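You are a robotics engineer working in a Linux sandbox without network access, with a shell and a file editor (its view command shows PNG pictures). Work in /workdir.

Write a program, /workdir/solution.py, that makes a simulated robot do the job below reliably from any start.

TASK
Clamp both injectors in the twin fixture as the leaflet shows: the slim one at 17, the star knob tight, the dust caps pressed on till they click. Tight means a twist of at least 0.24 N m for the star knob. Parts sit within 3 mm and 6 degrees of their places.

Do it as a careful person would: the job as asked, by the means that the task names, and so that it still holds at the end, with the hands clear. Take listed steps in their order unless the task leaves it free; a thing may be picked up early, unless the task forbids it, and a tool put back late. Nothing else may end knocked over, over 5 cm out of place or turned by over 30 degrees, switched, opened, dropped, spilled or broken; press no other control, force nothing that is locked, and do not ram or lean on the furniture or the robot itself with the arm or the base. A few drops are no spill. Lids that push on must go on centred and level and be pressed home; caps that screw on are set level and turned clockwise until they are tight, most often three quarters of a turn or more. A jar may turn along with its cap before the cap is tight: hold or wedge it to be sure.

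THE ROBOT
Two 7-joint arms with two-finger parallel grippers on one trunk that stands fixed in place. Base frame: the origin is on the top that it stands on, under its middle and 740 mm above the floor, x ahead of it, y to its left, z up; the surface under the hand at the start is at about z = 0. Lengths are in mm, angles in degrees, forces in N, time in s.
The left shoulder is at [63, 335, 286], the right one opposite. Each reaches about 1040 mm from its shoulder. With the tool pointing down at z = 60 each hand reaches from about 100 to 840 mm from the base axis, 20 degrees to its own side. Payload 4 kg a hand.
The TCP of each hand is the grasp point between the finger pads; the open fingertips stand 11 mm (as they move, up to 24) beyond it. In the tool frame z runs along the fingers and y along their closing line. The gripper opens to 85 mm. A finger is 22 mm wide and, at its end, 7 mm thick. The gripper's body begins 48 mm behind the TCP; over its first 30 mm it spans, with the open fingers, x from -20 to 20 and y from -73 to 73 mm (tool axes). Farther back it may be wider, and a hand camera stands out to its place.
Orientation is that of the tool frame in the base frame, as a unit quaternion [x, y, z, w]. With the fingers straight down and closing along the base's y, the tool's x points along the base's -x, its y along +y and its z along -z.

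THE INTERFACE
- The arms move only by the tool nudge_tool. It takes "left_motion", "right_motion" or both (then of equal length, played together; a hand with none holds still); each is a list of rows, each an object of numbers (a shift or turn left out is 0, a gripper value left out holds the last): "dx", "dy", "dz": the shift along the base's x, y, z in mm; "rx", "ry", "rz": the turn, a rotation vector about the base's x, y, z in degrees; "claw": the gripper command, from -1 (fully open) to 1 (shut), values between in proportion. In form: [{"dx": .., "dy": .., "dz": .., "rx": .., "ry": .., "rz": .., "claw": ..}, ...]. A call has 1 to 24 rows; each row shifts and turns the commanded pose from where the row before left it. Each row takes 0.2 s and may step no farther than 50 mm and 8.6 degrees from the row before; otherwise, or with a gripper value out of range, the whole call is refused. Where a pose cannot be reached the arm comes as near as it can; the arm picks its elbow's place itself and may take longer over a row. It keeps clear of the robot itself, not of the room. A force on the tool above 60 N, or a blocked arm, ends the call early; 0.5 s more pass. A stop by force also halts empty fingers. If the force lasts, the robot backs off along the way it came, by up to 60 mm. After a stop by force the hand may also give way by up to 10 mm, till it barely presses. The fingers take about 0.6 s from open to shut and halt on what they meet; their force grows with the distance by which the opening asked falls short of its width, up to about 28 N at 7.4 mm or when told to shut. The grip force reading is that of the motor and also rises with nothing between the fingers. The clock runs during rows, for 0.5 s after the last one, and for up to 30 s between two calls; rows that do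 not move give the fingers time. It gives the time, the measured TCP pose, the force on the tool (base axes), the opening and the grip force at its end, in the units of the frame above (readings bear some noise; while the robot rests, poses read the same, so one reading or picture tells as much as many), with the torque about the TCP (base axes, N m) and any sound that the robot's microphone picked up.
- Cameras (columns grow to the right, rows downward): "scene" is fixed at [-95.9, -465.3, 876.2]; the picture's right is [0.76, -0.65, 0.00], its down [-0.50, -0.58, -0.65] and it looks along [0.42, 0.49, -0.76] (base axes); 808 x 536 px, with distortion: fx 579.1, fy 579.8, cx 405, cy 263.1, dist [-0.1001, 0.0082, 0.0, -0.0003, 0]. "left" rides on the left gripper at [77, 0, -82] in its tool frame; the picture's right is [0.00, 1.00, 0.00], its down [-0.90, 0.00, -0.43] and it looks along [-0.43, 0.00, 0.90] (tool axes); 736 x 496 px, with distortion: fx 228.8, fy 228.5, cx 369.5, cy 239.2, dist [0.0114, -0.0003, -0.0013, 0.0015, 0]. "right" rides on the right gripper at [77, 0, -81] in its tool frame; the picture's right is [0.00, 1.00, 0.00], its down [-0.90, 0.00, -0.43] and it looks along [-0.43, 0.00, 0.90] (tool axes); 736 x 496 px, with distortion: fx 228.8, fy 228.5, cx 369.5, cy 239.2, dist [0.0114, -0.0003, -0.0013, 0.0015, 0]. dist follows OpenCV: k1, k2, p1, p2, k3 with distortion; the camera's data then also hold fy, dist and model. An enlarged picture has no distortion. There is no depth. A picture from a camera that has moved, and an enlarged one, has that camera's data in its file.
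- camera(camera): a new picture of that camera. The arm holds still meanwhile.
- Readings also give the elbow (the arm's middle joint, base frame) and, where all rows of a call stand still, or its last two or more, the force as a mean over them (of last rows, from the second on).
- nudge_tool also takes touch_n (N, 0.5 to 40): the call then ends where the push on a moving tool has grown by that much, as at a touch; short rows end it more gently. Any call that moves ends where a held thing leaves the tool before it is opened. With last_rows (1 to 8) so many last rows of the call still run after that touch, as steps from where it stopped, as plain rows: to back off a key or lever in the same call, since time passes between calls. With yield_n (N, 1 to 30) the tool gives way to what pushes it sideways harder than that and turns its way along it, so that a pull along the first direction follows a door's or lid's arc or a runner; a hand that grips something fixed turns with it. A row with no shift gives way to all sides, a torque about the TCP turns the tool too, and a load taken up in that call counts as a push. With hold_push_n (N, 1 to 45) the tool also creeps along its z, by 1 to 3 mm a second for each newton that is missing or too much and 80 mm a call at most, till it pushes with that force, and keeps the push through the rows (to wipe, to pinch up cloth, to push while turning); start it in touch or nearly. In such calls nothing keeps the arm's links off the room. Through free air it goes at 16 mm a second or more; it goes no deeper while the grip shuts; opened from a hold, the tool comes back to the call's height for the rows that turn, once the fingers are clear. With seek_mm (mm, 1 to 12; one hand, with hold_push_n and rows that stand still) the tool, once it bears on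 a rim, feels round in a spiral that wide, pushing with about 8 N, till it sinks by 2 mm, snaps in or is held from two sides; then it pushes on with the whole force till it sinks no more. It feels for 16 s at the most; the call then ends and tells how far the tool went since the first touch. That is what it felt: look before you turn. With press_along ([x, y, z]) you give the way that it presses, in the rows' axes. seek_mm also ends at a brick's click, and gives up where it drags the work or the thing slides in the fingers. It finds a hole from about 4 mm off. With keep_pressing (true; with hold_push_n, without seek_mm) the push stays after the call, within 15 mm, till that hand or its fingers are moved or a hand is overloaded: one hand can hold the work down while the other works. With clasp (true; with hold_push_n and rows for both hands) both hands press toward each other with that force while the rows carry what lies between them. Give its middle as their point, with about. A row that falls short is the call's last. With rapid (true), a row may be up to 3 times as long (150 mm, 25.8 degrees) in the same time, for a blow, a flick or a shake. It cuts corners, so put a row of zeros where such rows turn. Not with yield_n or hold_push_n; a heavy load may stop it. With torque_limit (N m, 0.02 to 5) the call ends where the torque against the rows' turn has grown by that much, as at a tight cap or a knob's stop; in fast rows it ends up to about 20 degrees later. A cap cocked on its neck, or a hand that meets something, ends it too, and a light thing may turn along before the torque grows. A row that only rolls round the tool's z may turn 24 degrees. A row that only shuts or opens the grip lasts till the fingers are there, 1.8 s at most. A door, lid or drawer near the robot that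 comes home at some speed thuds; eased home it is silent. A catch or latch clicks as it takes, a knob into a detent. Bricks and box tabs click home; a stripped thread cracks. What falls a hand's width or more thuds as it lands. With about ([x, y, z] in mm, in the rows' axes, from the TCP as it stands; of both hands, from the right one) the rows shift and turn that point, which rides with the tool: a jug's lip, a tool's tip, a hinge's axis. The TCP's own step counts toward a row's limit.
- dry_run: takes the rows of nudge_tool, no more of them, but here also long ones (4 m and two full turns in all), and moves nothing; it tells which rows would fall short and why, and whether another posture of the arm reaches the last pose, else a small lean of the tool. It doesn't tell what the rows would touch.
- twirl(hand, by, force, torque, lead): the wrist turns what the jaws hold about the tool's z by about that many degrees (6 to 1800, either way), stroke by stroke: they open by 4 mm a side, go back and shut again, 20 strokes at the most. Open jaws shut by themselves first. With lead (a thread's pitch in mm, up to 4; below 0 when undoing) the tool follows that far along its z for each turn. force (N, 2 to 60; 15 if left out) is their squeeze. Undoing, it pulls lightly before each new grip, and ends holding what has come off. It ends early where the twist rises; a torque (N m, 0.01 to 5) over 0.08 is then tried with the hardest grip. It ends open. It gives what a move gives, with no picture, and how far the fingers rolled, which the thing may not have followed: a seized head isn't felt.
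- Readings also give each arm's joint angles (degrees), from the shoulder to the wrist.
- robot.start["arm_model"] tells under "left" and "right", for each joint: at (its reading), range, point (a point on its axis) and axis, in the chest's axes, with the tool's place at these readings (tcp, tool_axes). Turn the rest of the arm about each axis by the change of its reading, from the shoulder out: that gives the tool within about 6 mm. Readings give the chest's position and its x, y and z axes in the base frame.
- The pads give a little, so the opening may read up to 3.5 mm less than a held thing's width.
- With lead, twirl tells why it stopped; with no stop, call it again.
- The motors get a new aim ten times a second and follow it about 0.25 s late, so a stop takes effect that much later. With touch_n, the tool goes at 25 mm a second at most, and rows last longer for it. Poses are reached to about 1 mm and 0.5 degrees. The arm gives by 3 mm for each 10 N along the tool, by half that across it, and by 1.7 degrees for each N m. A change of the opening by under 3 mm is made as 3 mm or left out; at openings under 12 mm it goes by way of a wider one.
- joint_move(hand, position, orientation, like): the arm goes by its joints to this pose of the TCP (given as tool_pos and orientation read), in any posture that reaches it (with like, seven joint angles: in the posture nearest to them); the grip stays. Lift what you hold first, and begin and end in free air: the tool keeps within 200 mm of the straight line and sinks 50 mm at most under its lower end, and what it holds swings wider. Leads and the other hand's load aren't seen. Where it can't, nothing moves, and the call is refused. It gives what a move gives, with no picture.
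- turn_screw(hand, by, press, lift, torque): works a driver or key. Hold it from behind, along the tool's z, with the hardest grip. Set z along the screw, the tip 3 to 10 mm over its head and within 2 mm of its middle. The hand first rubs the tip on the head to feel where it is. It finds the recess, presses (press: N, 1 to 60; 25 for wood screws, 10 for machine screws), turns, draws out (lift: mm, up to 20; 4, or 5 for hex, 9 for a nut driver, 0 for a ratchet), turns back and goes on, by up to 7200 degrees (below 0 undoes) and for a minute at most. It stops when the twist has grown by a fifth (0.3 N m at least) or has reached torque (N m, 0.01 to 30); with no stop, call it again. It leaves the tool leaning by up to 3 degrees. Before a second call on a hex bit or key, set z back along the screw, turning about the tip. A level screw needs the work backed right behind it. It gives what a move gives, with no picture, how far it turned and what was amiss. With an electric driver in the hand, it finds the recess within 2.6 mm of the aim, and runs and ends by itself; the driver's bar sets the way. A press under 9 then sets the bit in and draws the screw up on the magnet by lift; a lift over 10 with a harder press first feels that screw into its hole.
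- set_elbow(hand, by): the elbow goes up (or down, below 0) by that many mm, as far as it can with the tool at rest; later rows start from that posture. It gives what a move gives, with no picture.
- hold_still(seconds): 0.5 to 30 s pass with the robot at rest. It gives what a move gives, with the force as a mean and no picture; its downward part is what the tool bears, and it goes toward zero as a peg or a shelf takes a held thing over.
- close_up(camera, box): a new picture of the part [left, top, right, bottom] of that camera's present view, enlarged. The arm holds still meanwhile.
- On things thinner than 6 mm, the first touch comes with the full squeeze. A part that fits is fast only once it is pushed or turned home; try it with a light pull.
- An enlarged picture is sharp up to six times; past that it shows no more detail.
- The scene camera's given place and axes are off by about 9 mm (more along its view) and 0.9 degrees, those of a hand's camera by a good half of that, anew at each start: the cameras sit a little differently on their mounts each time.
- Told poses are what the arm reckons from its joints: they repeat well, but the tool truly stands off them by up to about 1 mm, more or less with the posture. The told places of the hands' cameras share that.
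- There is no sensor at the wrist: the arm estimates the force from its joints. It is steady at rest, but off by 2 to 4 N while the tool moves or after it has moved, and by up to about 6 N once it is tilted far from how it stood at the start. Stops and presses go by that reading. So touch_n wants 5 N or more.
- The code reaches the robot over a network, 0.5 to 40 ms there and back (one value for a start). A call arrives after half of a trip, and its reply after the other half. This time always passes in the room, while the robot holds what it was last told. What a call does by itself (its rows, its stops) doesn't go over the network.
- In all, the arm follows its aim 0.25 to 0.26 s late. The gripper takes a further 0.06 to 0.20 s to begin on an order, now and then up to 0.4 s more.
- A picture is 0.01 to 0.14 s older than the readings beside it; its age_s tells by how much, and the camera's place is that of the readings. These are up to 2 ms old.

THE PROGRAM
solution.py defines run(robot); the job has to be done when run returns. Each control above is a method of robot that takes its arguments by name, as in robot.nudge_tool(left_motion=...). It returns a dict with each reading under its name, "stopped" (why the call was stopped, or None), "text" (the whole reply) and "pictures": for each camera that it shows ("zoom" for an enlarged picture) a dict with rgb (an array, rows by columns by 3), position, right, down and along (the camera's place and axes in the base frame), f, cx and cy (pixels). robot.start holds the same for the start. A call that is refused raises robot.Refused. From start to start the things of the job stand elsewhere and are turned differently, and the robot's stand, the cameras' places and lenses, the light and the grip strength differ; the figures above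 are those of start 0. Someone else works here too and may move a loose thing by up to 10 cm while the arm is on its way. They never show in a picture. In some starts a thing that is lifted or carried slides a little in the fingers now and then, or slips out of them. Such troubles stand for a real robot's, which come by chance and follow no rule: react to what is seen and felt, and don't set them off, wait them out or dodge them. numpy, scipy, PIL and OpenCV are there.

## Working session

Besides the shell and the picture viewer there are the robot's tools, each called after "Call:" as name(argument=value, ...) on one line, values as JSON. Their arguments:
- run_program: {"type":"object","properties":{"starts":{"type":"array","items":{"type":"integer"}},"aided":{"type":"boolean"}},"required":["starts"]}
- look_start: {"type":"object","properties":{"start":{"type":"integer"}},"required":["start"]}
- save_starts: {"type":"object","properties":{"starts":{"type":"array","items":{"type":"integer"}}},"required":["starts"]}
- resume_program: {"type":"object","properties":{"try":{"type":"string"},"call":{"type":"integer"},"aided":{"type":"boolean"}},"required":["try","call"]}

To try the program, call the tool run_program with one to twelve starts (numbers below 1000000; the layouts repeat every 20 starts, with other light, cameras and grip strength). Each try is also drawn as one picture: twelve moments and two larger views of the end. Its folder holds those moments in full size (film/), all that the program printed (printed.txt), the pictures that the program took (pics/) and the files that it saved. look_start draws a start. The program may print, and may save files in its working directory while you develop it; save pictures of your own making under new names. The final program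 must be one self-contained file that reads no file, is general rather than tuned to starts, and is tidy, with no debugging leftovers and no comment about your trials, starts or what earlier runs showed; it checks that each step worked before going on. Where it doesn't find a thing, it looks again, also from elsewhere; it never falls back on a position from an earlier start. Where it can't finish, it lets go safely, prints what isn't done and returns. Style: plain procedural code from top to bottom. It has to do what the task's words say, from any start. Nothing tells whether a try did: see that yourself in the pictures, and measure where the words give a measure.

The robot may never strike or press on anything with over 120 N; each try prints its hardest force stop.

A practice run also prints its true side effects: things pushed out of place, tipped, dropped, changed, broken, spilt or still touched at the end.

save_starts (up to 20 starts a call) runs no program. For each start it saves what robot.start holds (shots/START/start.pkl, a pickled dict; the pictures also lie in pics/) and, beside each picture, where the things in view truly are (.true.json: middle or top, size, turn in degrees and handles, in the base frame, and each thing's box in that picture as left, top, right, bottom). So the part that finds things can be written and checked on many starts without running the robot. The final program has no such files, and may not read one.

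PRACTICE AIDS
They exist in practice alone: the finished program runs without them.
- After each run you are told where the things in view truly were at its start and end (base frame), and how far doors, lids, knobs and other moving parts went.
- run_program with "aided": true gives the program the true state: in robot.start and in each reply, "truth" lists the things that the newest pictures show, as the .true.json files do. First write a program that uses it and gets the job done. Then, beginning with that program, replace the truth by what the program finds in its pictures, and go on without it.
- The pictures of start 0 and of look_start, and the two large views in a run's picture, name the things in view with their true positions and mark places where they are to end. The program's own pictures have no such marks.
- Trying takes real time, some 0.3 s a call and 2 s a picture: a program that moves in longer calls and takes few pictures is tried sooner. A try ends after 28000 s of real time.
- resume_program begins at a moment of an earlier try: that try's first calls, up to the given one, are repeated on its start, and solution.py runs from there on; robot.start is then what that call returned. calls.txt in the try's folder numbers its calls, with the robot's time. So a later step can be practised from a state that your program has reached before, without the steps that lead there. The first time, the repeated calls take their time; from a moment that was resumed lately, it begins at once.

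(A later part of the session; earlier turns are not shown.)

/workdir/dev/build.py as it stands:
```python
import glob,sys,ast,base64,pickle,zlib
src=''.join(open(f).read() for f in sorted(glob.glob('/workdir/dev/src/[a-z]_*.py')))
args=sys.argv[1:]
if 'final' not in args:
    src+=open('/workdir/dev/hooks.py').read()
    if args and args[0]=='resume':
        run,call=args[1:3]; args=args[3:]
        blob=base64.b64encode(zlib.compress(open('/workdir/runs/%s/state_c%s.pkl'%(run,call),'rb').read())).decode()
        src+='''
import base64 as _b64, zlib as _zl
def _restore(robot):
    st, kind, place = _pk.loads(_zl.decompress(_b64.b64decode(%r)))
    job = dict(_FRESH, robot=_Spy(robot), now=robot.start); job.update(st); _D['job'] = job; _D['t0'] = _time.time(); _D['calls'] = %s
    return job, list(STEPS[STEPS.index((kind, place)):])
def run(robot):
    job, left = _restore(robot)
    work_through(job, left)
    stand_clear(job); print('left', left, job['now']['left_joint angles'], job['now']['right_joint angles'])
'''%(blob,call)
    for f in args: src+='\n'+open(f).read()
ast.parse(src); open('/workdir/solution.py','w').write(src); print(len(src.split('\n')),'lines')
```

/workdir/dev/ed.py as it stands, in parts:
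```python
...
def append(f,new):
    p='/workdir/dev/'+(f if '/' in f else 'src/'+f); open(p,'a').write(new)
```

```bash
cd /workdir; cat dev/src/i_work.py dev/src/z_run.py; cat dev/hooks.py dev/drop.py
```

```text
# ---------------------------------------------------------------- handling a part

TOUCH = 7.0


def held_pose(job, hand):
    return compose(tool_pose(job, hand), job["held"]["in_hand"])


def is_holding(job, hand):
    """Tells by the opening whether the part is still in the fingers, and notes it as lost if not."""
    thing = job["held"]
    if thing and ("left the tool" in job["now"]["text"] or abs(opening(job, hand) - thing["width"]) > 3.5):
        lose(job, thing, middle_of(thing["kind"], held_pose(job, hand)))
        job["held"] = None
        set_opening(job, hand, max(opening(job, hand), thing["width"]) + 9)
    return job["held"] is not None


def let_go(job, hand, height):
    set_opening(job, hand, job["held"]["width"] + 9)
    job["held"] = None
    rise(job, hand, height, 20)


def lift_off(thing):
    """How far a part has to rise straight before it is free."""
    return 56 if "injector" in thing["kind"] and is_level(thing["pose"]) else 15


def squared(in_hand, grip):
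    """A part's pose in the tool frame once the pads have centred it and set it square."""
    held_at, axis = to_world(in_hand, grip["at"] * UP), in_hand[1][:, 2]
    swing = turn_onto(axis, axis * ((0, 1, 0) if grip["endwise"] else (1, 0, 1)))
    return held_at * (1, 0, 1) + swing @ (in_hand[0] - held_at), swing @ in_hand[1]


def pick_up(job, plan, thing):
    """Takes a part as planned, if it is still where the plan has it."""
    hand, grip, kind, expected = plan["hand"], dict(plan["grip"]), thing["kind"], thing["pose"]
    if kind == "washer" and grip["floor"] < 2:  # The fingertips have to brush the table to get hold of it.
        grip["floor"] -= 1.5
    set_opening(job, hand, grip["width"] + grip["spare"])
    if not travel(job, hand, shifted(plan["pick"], HOVER * UP)):
        return False
    if not measure_resting(job, hand, thing, 12):
        lose(job, thing, middle_of(kind, expected))
        return False
    if np.linalg.norm(thing["pose"][0] - expected[0]) > 7 or is_level(thing["pose"]) != is_level(expected):
        job["tried"].pop()
        return False
    goal = grip_pose(kind, thing["pose"], grip)
    glide(job, hand, shifted(goal, (HOVER - 10) * UP))
    glide(job, hand, goal, 5, touch_n=9)
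    if tool_pose(job, hand)[0][2] > goal[0][2] + 3 or not measure_resting(job, hand, thing, 4):
        rise(job, hand, HOVER)
        return False
    settle(job, hand, grip_pose(kind, thing["pose"], grip))
    set_opening(job, hand, 0)
    job["held"] = thing
    thing.update(hand=hand, looks=0, width=grip["width"], in_hand=squared(compose(inverse(tool_pose(job, hand)), thing["pose"]), grip))
    if not is_holding(job, hand):
        rise(job, hand, HOVER)
        return False
    rise(job, hand, lift_off(thing), 8)
    return is_holding(job, hand)


def carrying_pose(job, hand, target):
    """The tool's pose, turned as little as can be, that brings the held part to a target pose."""
    axes, tool = held_pose(job, hand)[1], tool_pose(job, hand)
    righting = turn_onto(axes[:, 2], target[1][:, 2])
    if job["held"]["kind"] == "bridge":
        righting = turn(z=(heading(target[1][:, 0]) - heading(axes[:, 0]) + 90) % 180 - 90) @ righting
    return target[0] - righting @ tool[1] @ job["held"]["in_hand"][0], righting @ tool[1]


def has_room(job, maps, pose, planned):
    """Tells whether the hand has room at a corrected pose. A small correction needs no new check."""
    points = hand_points(job["held"]["width"], job["held"]["width"] + 9)
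    return np.linalg.norm(turn_vector(pose[1] @ planned[1].T)) < 6 or room(maps(), points, pose) > 0


def set_down(job, hand, end, target):
    """Carries the held part to where it is to rest, lowers it until it touches, and lets go."""
    thing = job["held"]
    kind, height = thing["kind"], lift_off(dict(thing, pose=target)) + 20
    arrived = travel(job, hand, shifted(end, height * UP))
    if not (is_holding(job, hand) and arrived):
        return
    measure_held(take_picture(job, hand, corners_of(kind, held_pose(job, hand), 10)), thing)
    goal = kept_above(carrying_pose(job, hand, target), thing["width"], 0)
    if not has_room(job, lambda: obstacle_maps(job, thing), shifted(goal, 3 * UP), end):
        goal = end
    for pose, step, options in ((shifted(goal, (height - 10) * UP), 10, {}), (shifted(goal, -5 * UP), 3, {"touch_n": TOUCH})):
        glide(job, hand, pose, step, **options)
        if not is_holding(job, hand):
            return
    thing["pose"] = target
    let_go(job, hand, HOVER)


def push_out(job, thing):
    """Pushes a part that can't be gripped where it is, if there is a way to. It then has to be looked for again."""
    stroke, place = plan_push(job, thing), middle_of(thing["kind"], thing["pose"])
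    if stroke:
        hand, start, end = stroke
        set_opening(job, hand, 0)
        if travel(job, hand, shifted(start, 30 * UP)) and glide(job, hand, start, 5, touch_n=9):
            glide(job, hand, end, 5, touch_n=14)
            place = place + tool_pose(job, hand)[0] - start[0]
            glide(job, hand, start, 10)
        rise(job, hand, 30)
    lose(job, thing, place)
    return stroke is not None


def line_up(job, hand, place):
    """Measures the held part and its seat, and returns the seat's pose once the part hangs straight over it."""
    thing = job["held"]
    kind, part = thing["kind"], PARTS[thing["kind"]]
    for _ in range(4):
        over = held_pose(job, hand)
        mouth = np.r_[over[0][:2], part["mouth"] - 10] + grid((25, 25, 0), 25)
        view = take_picture(job, hand, np.r_[corners_of(kind, over, 8), corners_of(kind, shifted(over, -15 * UP)), mouth])
        if not measure_held(view, thing):
            return None
        target = measure_target(job, view, thing, place)
        goal = carrying_pose(job, hand, shifted(target, (part["mouth"] + 30 - part["seat"]) * UP))
        change = compose(inverse(tool_pose(job, hand)), goal)
        if np.linalg.norm(turn_vector(change[1])) < 2.5 and np.linalg.norm(change[0]) < 6:
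            return target
        home = kept_above(carrying_pose(job, hand, target), thing["width"], part.get("rim", 0) + 3)
        if not has_room(job, lambda: seat_maps(job, thing, place), home, tool_pose(job, hand)):
            return None
        glide(job, hand, goal, 10)
        if not is_holding(job, hand):
            return None
    return None


def lower_into_seat(job, hand, place):
    """Lowers the held part until it touches, and tells whether that is at the height of its seat."""
    kind = job["held"]["kind"]
    part = PARTS[kind]
    for attempt in range(4):
        target = line_up(job, hand, place)
        if target is None:
            return False
        seated = carrying_pose(job, hand, shifted(target, THREAD_DEPTH * (kind == "knob") * UP))
        home = kept_above(seated, job["held"]["width"], part.get("rim", 0))
        above = shifted(carrying_pose(job, hand, target), (part["mouth"] + 4 - part["seat"]) * UP)
        glide(job, hand, shifted(above, 6 * UP), 10)
        glide(job, hand, above, 5, touch_n=TOUCH)
        settle(job, hand, above)
        for push in (TOUCH, 14.0, None)[:2 + (attempt > 0)]:
            if not is_holding(job, hand):
                return False
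            if push:
                glide(job, hand, shifted(home, -4 * UP), 3, touch_n=push)
            else:
                feel_for_hole(job, hand)
            if tool_pose(job, hand)[0][2] < home[0][2] + (3.0 if kind == "cap" else 1.6):
                return is_holding(job, hand)
        glide(job, hand, shifted(above, 26 * UP), 8)
        if not is_holding(job, hand):
            return False
    return False


def feel_for_hole(job, hand):
    """Lets the held part, which bears on a rim, feel round for the way in."""
    job["now"] = job["robot"].nudge_tool(**{hand + "_motion": [{}, {}]}, hold_push_n=10, seek_mm=4, press_along=[0, 0, -1])


def press_cap(job, hand):
    """Pushes the held cap on until it clicks."""
    for _ in range(4):
        if "snap" in job["heard"] or not is_holding(job, hand):
            break
        glide(job, hand, shifted(tool_pose(job, hand), -5 * UP), 1, touch_n=16)
    return "snap" in job["heard"]


def tighten_knob(job, hand):
    """Turns the knob down its thread until the twist is well over what counts as tight."""
    for _ in range(6):
        job["now"] = job["robot"].twirl(hand=hand, by=720, force=15, torque=0.4, lead=1.5)
        if "torque asked" in job["now"]["text"]:
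            return True
    return False


def fit_part(job, plan, place):
    """Carries the held part to its seat, puts it in, and checks it there."""
    hand, thing = plan["hand"], job["held"]
    kind = thing["kind"]
    height = PARTS[kind]["mouth"] + 30 - compose(plan["end"], thing["in_hand"])[0][2]
    arrived = travel(job, hand, shifted(plan["end"], height * UP))
    job["heard"] = ""
    if not (is_holding(job, hand) and arrived and lower_into_seat(job, hand, place)):
        return
    fast = press_cap(job, hand) if kind == "cap" else tighten_knob(job, hand) if kind == "knob" else True
    if job["held"]:
        let_go(job, hand, 50)
        thing["pose"] = seat_pose(job, hand, kind, place)
        if is_seated(job, hand, thing, place) and fast:
            thing["seated"] = place
        else:
            lose(job, thing, thing["pose"][0])


# ---------------------------------------------------------------- the job

def loose_parts(job, kind):
    """The parts of a kind that aren't seated: fallen ones first, as they may be in the way."""
    loose = [thing for thing in job["things"] if thing["kind"] == kind and "seated" not in thing]
    return sorted(loose, key=lambda thing: "fell" not in thing)


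def is_done(job, kind, place):
    return any(thing["kind"] == kind and thing.get("seated") == place for thing in job["things"])


def find_what_is_missing(job, kind):
    """Looks near by for each part that has just gone, and everywhere if the needed kind isn't at hand."""
    for lost in [lost for lost in job["lost"] if not lost["looks"]]:
        look_again(job, lost)
    if not loose_parts(job, kind) and count_of(job, kind) < sum(other == kind for other, _ in STEPS):
        if kind in HOLDER_OF and not any(lost["kind"] == kind and lost["looks"] % 2 for lost in job["lost"]):
            look_for_holder(job, kind)
        if not loose_parts(job, kind):
            if not any(lost["kind"] == kind for lost in job["lost"]):
                job["lost"].append({"kind": kind, "pose": None, "near": job["fixture"]["left"][0], "looks": 1})
            look_again(job, next(lost for lost in job["lost"] if lost["kind"] == kind))


def do_step(job, kind, place):
    """Gets one part into its seat, in as many carries as that takes."""
    misses = 0
    for _ in range(24):
        find_what_is_missing(job, kind)
        if is_done(job, kind, place) or misses > 2 or job["held"]:
            break
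        options = ((thing, plan_carry(job, thing, place)) for thing in loose_parts(job, kind))
        thing, plan = next((option for option in options if option[1]), (None, None))
        if plan is None:
            misses += not any([push_out(job, thing) for thing in loose_parts(job, kind)])
        elif pick_up(job, plan, thing):
            if plan["target"] is None:
                fit_part(job, plan, place)
            else:
                set_down(job, plan["hand"], plan["end"], plan["target"])
            if job["held"]:
                set_down(job, plan["hand"], plan["pick"], thing["pose"])
            if is_done(job, kind, place):
                break
    return is_done(job, kind, place)


def new_job(robot):
    """Everything that is known about the robot and the table."""
    lenses = {hand: {"f": picture["f"], "centre": np.array([picture["cx"], picture["cy"]]),
                     "size": np.array(picture["rgb"].shape[1::-1]), "bias": np.zeros(3), "errors": np.zeros(7)}
              for hand, picture in robot.start["pictures"].items() if hand in SHOULDERS}
    return {"robot": robot, "now": robot.start, "heard": "", "parked": set(), "lenses": lenses, "fixture": {},
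            "things": [], "held": None, "lost": [], "tried": [], "wall": standing(TABLE[..., 0].max(), 0),
            "clutter": np.zeros(TABLE.shape[:2], np.float32)}


def work_through(job, steps):
    """Does the steps in their order and strikes them off, up to the first one that fails."""
    while steps and do_step(job, *steps[0]):
        steps.pop(0)


def stand_clear(job):
    """Lowers what is still held until it rests on something, lets go, and takes both hands aside."""
    if job["held"]:
        hand = job["held"]["hand"]
        lowest = corners_of(job["held"]["kind"], held_pose(job, hand))[:, 2].min()
        glide(job, hand, shifted(tool_pose(job, hand), -(lowest + 3) * UP), 4, touch_n=TOUCH)
        let_go(job, hand, HOVER)
    for hand in SHOULDERS:
        park(job, hand)


def run(robot):
    job, steps = new_job(robot), list(STEPS)
    try:
        views = get_bearings(job) or get_bearings(job)
        if views:
            take_stock(job, views)
            work_through(job, steps)
        else:
            print("The fixture wasn't found.")
    except robot.Refused as refusal:
        print("The robot refused a move:", refusal)
    stand_clear(job)
    if steps:
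        print("Not done:", ", ".join(f"{kind} {PLACE_NAMES[place]}" for kind, place in steps))
    else:
        print("Both injectors are clamped, the knob is tight and both caps have clicked.")


# ======================= DEV HOOKS
import pickle as _pk, time as _time, sys as _sys
np.set_printoptions(precision=2, suppress=True, linewidth=220)
_D = {'n': 0, 'calls': 0, 'job': None, 'log': open('log.txt', 'w')}
_STD = ('clock', 'tool_pos', 'orientation', 'contact_force', 'moment', 'width', 'grasp_force', 'joint angles', 'elbow', 'chest', 'joints allow', 'mean force', 'stops so far', 'truth', 'times; it has')
def _log(*a):
    j = _D['job']; print('%6.1f c%d' % (j['now']['clock'] if j else 0, _D['calls']), *a, file=_D['log']); _D['log'].flush()
class _Spy:
    def __init__(s, r): s._r = r; s.start = r.start; s.Refused = r.Refused
    def __getattr__(s, name):
        def f(**kw):
            _D['calls'] += 1
            try: r = getattr(s._r, name)(**kw)
            except s.Refused as e:
                _log('  REFUSED', name, str(e)[:300]); raise
            if r.get('truth'): _D['truth'] = r['truth']
            ex = [l[:330] for l in r['text'].split('\n') if l.strip() and not any(k in l.split(':')[0] for k in _STD)]
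            if ex and name != 'close_up' and 'every row is in reach' not in ex[0]: _log('  <' + name, _sys._getframe(2).f_code.co_name, ex)
            return r
        return f
def _slim(v): return {k: ({} if k == 'fields' else x) for k, x in v.items() if k not in ('log', 'depth')}
def _wrap(name, after=None, before=None):
    if name not in globals(): return
    f = globals()[name]
    def g(*a, **k):
        if before: before(*a, **k)
        r = f(*a, **k)
        if after: after(r, *a, **k)
        return r
    globals()[name] = g
_new_job = new_job
def new_job(robot):
    _D['job'] = _new_job(_Spy(robot)); _D['t0'] = _time.time(); return _D['job']
def _pic(v, job, hand, points=None):
    _D['n'] += 1; v['n'] = _D['n']; v['truth'] = _D.get('truth'); v['by'] = _sys._getframe(2).f_code.co_name; v['clock'] = job['now']['clock']
    _pk.dump(_slim(v), open('v%03d.pkl' % _D['n'], 'wb')); _D['view'] = v
_wrap('take_picture', _pic)
def _cal(r, job, hand, rough):
    p = job['fixture'].get(hand); L = job['lenses'][hand]
    _log('calib', hand, [v['n'] for v in r], 'bias', L['bias'], 'err', L['errors'][:6], round(L['errors'][6], 4), p and (p[0], round(heading(p[1][:, 0]), 2), [round(float(agreement([v], FIXTURE, p)[0]), 2) for v in r], [(refine([v], FIXTURE, p, (1, 1, 0, 0, 0, 0), .8)[0] - p[0])[:2] for v in r]))
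_wrap('calibrate', _cal)
def _state(job): return {k: x for k, x in job.items() if k not in ('robot', 'now')}
def _bear(r, job):
    _log('bearings', r and [v['n'] for v in r], {h: round(heading(p[1][:, 0])) for h, p in job['fixture'].items()}); _pk.dump(_state(job), open('bearings.pkl', 'wb'))
_wrap('get_bearings', _bear)
def _tp(r, job, hand, pose, swing=0): _log('posture', hand, swing, r, np.round(job['now'][hand + '_joint angles']).tolist()) if job['now']['clock'] > 60 else None
_wrap('take_posture', _tp)
def _trav(r, job, hand, goal):
    if not r: _log('TRAVEL FAILED', hand, goal[0], tool_pose(job, hand)[0], job['now'][hand + '_joint angles'])
_wrap('travel', _trav)
_NAME={'spray chamber':'chamber','nozzle seat ring':'ring','narrow clamping sleeve':'narrow sleeve','wide clamping sleeve':'wide sleeve','slim injector':'slim injector','thick injector':'thick injector','clamp bridge':'bridge','clamp washer':'washer','inlet dust cap':'cap','star knob':'knob'}
_H={'chamber':60,'ring':10,'narrow sleeve':32,'wide sleeve':32,'slim injector':120,'thick injector':120,'bridge':10,'washer':4,'cap':16,'knob':30}
def _tr(kind, pose):
    c = to_world(pose, _H.get(kind, 0) / 2 * UP); T = _D.get('truth') or []
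    T = T.get('things', []) if isinstance(T, dict) else T
    T = [t for t in T if _NAME.get(t['name']) == kind]
    if not T: return 'T-'
    t = min(T, key=lambda t: np.linalg.norm(c - t['centre']))
    return 'Terr %s tilt %s' % ((c - t['centre']).round(1), t.get('tilt'))
_agreement = agreement
def agreement(views, shape, pose, screens=()):
    r = _agreement(views, shape, pose, screens); _D['agree'] = (round(float(r[0]), 2), r[1]); _D['pose'] = pose; _D['screens'] = screens
    return r
def _kindof(shape): return next((k for k, s in SHAPES.items() if s is shape), None)
def _keep(by, kind, pose, score):
    _D.setdefault('fits', []).append((_D['n'], by, kind, pose, (round(float(score), 2), 0), [(_kindof(a), b) for a, b in _D.get('screens', ())]))
    _pk.dump(_D['fits'], open('fits.pkl', 'wb'))
def _lean(pose): return round(float(lean_of(pose)), 1)
def _fr(r, view, kind, pose, span, screens, settled=True): _D.setdefault('fr', []).append(r)
_wrap('fit_resting', _fr)
def _ms0(*a, **k): _D['fr'] = []
def _ms(r, job, hand, thing, span, least=0.42):
    score, pose = best_of(_D['fr']); pose = thing['pose'] if r else pose; _keep('measure_resting', thing['kind'], pose, score)
    _log('  standing v%d' % _D['n'], thing['kind'], r, (round(float(score), 2), 0), pose[0], 'lean', _lean(pose), _tr(thing['kind'], pose), _sys._getframe(2).f_code.co_name)
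_wrap('measure_resting', _ms, _ms0)
def _mh0(view, thing): _D['ih'] = thing['in_hand']; _pk.dump(thing, open('ih%03d.pkl' % view['n'], 'wb'))
def _mh(r, view, thing):
    ih = compose(inverse(view['tool']), _D['pose']); c = _H[thing['kind']] / 2 * UP; _keep('measure_held', thing['kind'], _D['pose'], _D['agree'][0])
    _log('  held v%d' % view['n'], r, _D['agree'], 'slid', to_world(ih, c) - to_world(_D['ih'], c), 'rot', turn_vector(ih[1] @ _D['ih'][1].T), _tr(thing['kind'], _D['pose']), 'w', view['width'])
_wrap('measure_held', _mh, _mh0)
def _mt(r, job, view, thing, place): _log('  target', _D['agree'], (r[0] - seat_pose(job, view['hand'], thing['kind'], place)[0])[:2])
_wrap('measure_target', _mt)
def _is(r, job, hand, thing, place):
    _keep('is_seated', thing['kind'], _D['pose'], _D['agree'][0])
    _log('  seated v%d' % _D['n'], r, _D['agree'], _D['pose'][0] - seat_pose(job, hand, thing['kind'], place)[0], _lean(_D['pose']), _tr(thing['kind'], _D['pose']))
_wrap('is_seated', _is)
def _t0(*a, **k): _D['cpu'] = _time.process_time()
def _cpu(): return 'cpu %.1f' % (_time.process_time() - _D['cpu'])
def _ff(r, view, kind, point, span, leans, screens, settled):
    _keep('examine', kind, r[1], r[0]); _log('  examine v%d' % _D['n'], kind, point.round(), round(float(r[0]), 2), middle_of(kind, r[1]).round(), 'lean', _lean(r[1]), _tr(kind, r[1]), _cpu())
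_wrap('fit_fallen', _ff, _t0)
def _su0(job, view, lost): _pk.dump((_state(job), lost), open('lost_v%03d.pkl' % view['n'], 'wb'))
def _su(r, job, view, lost): _log('  suspects v%d' % view['n'], view['hand'], [p.round().astype(int).tolist() for p in r], _tr(lost['kind'], (np.zeros(3), LEVEL)))
_wrap('suspects', _su, _su0)
def _la(r, job, lost):
    t = job['things'][-1]; _log(' look_again', lost['kind'], lost['looks'], 'NOT FOUND' if any(l is lost for l in job['lost']) else (t['pose'][0].round(), _lean(t['pose']), t.get('seated')))
    if _time.time() - _D['t0'] > 1500: raise SystemExit('dev time limit')
_wrap('look_again', _la)
def _lo(r, job, thing, near): _log(' LOSE', thing['kind'], np.round(near), _sys._getframe(3).f_code.co_name)
_wrap('lose', _lo)
def _sd(r, job, hand, end, target): _log(' set_down', target[0].round(), _lean(target), 'still held' if job['held'] else '')
_wrap('set_down', _sd)
def _pl0(job, thing, place): _t0(); _pk.dump((_state(job), thing['kind'], place), open('state_c%d.pkl' % _D['calls'], 'wb'))
def _pl(r, job, thing, place): _log(' plan', r and (r['hand'], 'cost', round(float(r['cost'])), 'pick', arm_coordinates(r['hand'], r['pick']).round().astype(int).tolist(), 'grip', [r['grip'][k] for k in ('at', 'spare', 'lift', 'endwise')], 'end', arm_coordinates(r['hand'], r['end']).round().astype(int).tolist(), r['target'] and ('TO', r['target'][0].round().tolist(), _lean(r['target']))), _cpu())
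_wrap('plan_carry', _pl, _pl0)
def _pp(r, job, thing): _log(' PUSH', r and (r[0], r[1][0].round(), r[2][0].round(), arm_coordinates(r[0], r[1]).round()), _cpu())
_wrap('plan_push', _pp, _t0)
def _pu(r, job, plan, thing): _log(' pick', r, 'w', opening(job, plan['hand']), job['now'][plan['hand'] + '_grasp_force'], np.round(job['now'][plan['hand'] + '_joint angles']).astype(int).tolist())
_wrap('pick_up', _pu)
def _gl(r, job, hand, goal, step=30, **o):
    if o and job['held']: _log('  push', o, r, 'foot', round(held_pose(job, hand)[0][2], 1), 'xy', (tool_pose(job, hand)[0] - goal[0])[:2], 'F', job['now'][hand + '_contact_force'], 'w', opening(job, hand))
_wrap('glide', _gl)
def _st0(job, kind, place):
    _log('STEP', kind, place, 'real %d' % (_time.time() - _D['t0'])); _pk.dump((_state(job), kind, place), open('state_c%d.pkl' % _D['calls'], 'wb'))
def _st(r, job, kind, place):
    if not r: _log('STEP FAILED', kind, place)
_wrap('do_step', _st, _st0)
def _sp(r, job, views, wanted):
    missing = [k for k in set(wanted) if count_of(job, k) < list(wanted).count(k)]
    _log('spot', [v['n'] for v in views], 'missing', missing, [(t['kind'], t['pose'][0][:2].round().astype(int).tolist()) for t in job['things'] if len(wanted) > 1 or t['kind'] in wanted])
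_wrap('spot_things', _sp)
_FRESH = {}

# ---- forced drops (dev only)
import random as _rnd
_DROP = {'done': set(), 'rng': None}
_travel0 = travel
def travel(job, hand, goal):
    held = job['held']
    if _DROP['rng'] is None: _DROP['rng'] = _rnd.Random(int(job['fixture'].get('left', [[0]])[0][0] * 1000) + 1) if job['fixture'] else None
    if held and _sys._getframe(1).f_code.co_name == 'fit_part' and held['kind'] not in _DROP['done']:
        _DROP['done'].add(held['kind'])
        if _DROP['rng'].random() < _CHANCE.get(held['kind'], 0.1):
            start = tool_pose(job, hand); way = way_across(job, hand, start, goal); share = _DROP['rng'].uniform(*_SHARE)
            way = way[:max(2, int(len(way) * share))]
            across = thinned(way[0], [pose for a, b in zip(way, way[1:]) for pose in straight(a, b, 15)], 45, 8.3)
            rows = motion_rows(start, straight(start, way[0], 35) + way[:1] + across)
            rows[max(0, len(rows) - 2)]['claw'] = float(np.clip(1 - 2 * (held['width'] + 8) / 85, -1, 1))
            for first in range(0, len(rows), 24): job['now'] = job['robot'].nudge_tool(**{hand + '_motion': rows[first:first + 24]})
            job['now'] = job['robot'].hold_still(seconds=0.5)
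            _log('FORCED DROP', held['kind'], round(share, 2), held_pose(job, hand)[0].round())
            return False
    return _travel0(job, hand, goal)
_CHANCE, _SHARE = {k: .3 for k in PARTS}, (0.05, 1.0)
```

```bash
cd /workdir; cp -r dev/src dev/src_v3; python3 dev/build.py dev/drop.py; python3 dev/build.py final; awk 'length>120 {print FILENAME": "FNR": "length}' dev/src/*.py; python3 -m pyflakes solution.py 2>&1 | head; cat dev/ed.py; python3 - <<'E'
import ast,re
src=open('/workdir/solution.py').read()
t=ast.parse(src)
names=[]
for n in t.body:
    if isinstance(n,ast.FunctionDef): names.append(n.name)
    if isinstance(n,ast.Assign):
        for x in ast.walk(n.targets[0]):
            if isinstance(x,ast.Name): names.append(x.id)
for n in names:
    if len(re.findall(r'\b'+n+r'\b',src))<2: print('unused',n)
# unused args
for n in t.body:
    if isinstance(n,ast.FunctionDef):
        used={x.id for x in ast.walk(n) if isinstance(x,ast.Name) and isinstance(x.ctx,ast.Load)}
        for a in n.args.args:
            if a.arg not in used: print('unused arg',n.name,a.arg)
        st={x.id for x in ast.walk(n) if isinstance(x,ast.Name) and isinstance(x.ctx,ast.Store)}
        for s in st-used-{'_'}: print('unused var',n.name,s)
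E
```

```text
2039 lines
1892 lines
dev/src/a_shapes.py: 173: 121
dev/src/b_fit.py: 42: 121
dev/src/c_find.py: 96: 123
dev/src/c_find.py: 110: 122
dev/src/d_arm.py: 205: 121
dev/src/f_parts.py: 95: 122
dev/src/g_measure.py: 44: 125
dev/src/g_measure.py: 153: 124
dev/src/g_measure.py: 181: 135
dev/src/g_measure.py: 209: 135
dev/src/g_measure.py: 222: 135
dev/src/g_measure.py: 233: 132
dev/src/g_measure.py: 249: 124
dev/src/g_measure.py: 282: 124
dev/src/h_plan.py: 42: 122
dev/src/h_plan.py: 74: 126
dev/src/h_plan.py: 143: 124
dev/src/h_plan.py: 150: 121
dev/src/h_plan.py: 191: 138
dev/src/h_plan.py: 201: 132
dev/src/h_plan.py: 205: 121
dev/src/i_work.py: 61: 135
dev/src/i_work.py: 95: 126
dev/src/i_work.py: 125: 122
dev/src/i_work.py: 173: 123
python3.13: No module named pyflakes
def sub(f,a,b,n=1):
    p='/workdir/dev/'+(f if '/' in f else 'src/'+f); s=open(p).read(); assert a in s,(f,a); open(p,'w').write(s.replace(a,b) if n==0 else s.replace(a,b,n))
def between(f,a,b,new):
    p='/workdir/dev/'+(f if '/' in f else 'src/'+f); s=open(p).read(); i=s.index(a); j=s.index(b,i) if b else len(s); open(p,'w').write(s[:i]+new+s[j:])
def append(f,new):
    p='/workdir/dev/'+(f if '/' in f else 'src/'+f); open(p,'a').write(new)
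unused away_from
unused arg plans_to_seat _
unused arg plans_to_stand place
unused arg plans_to_lie place
```

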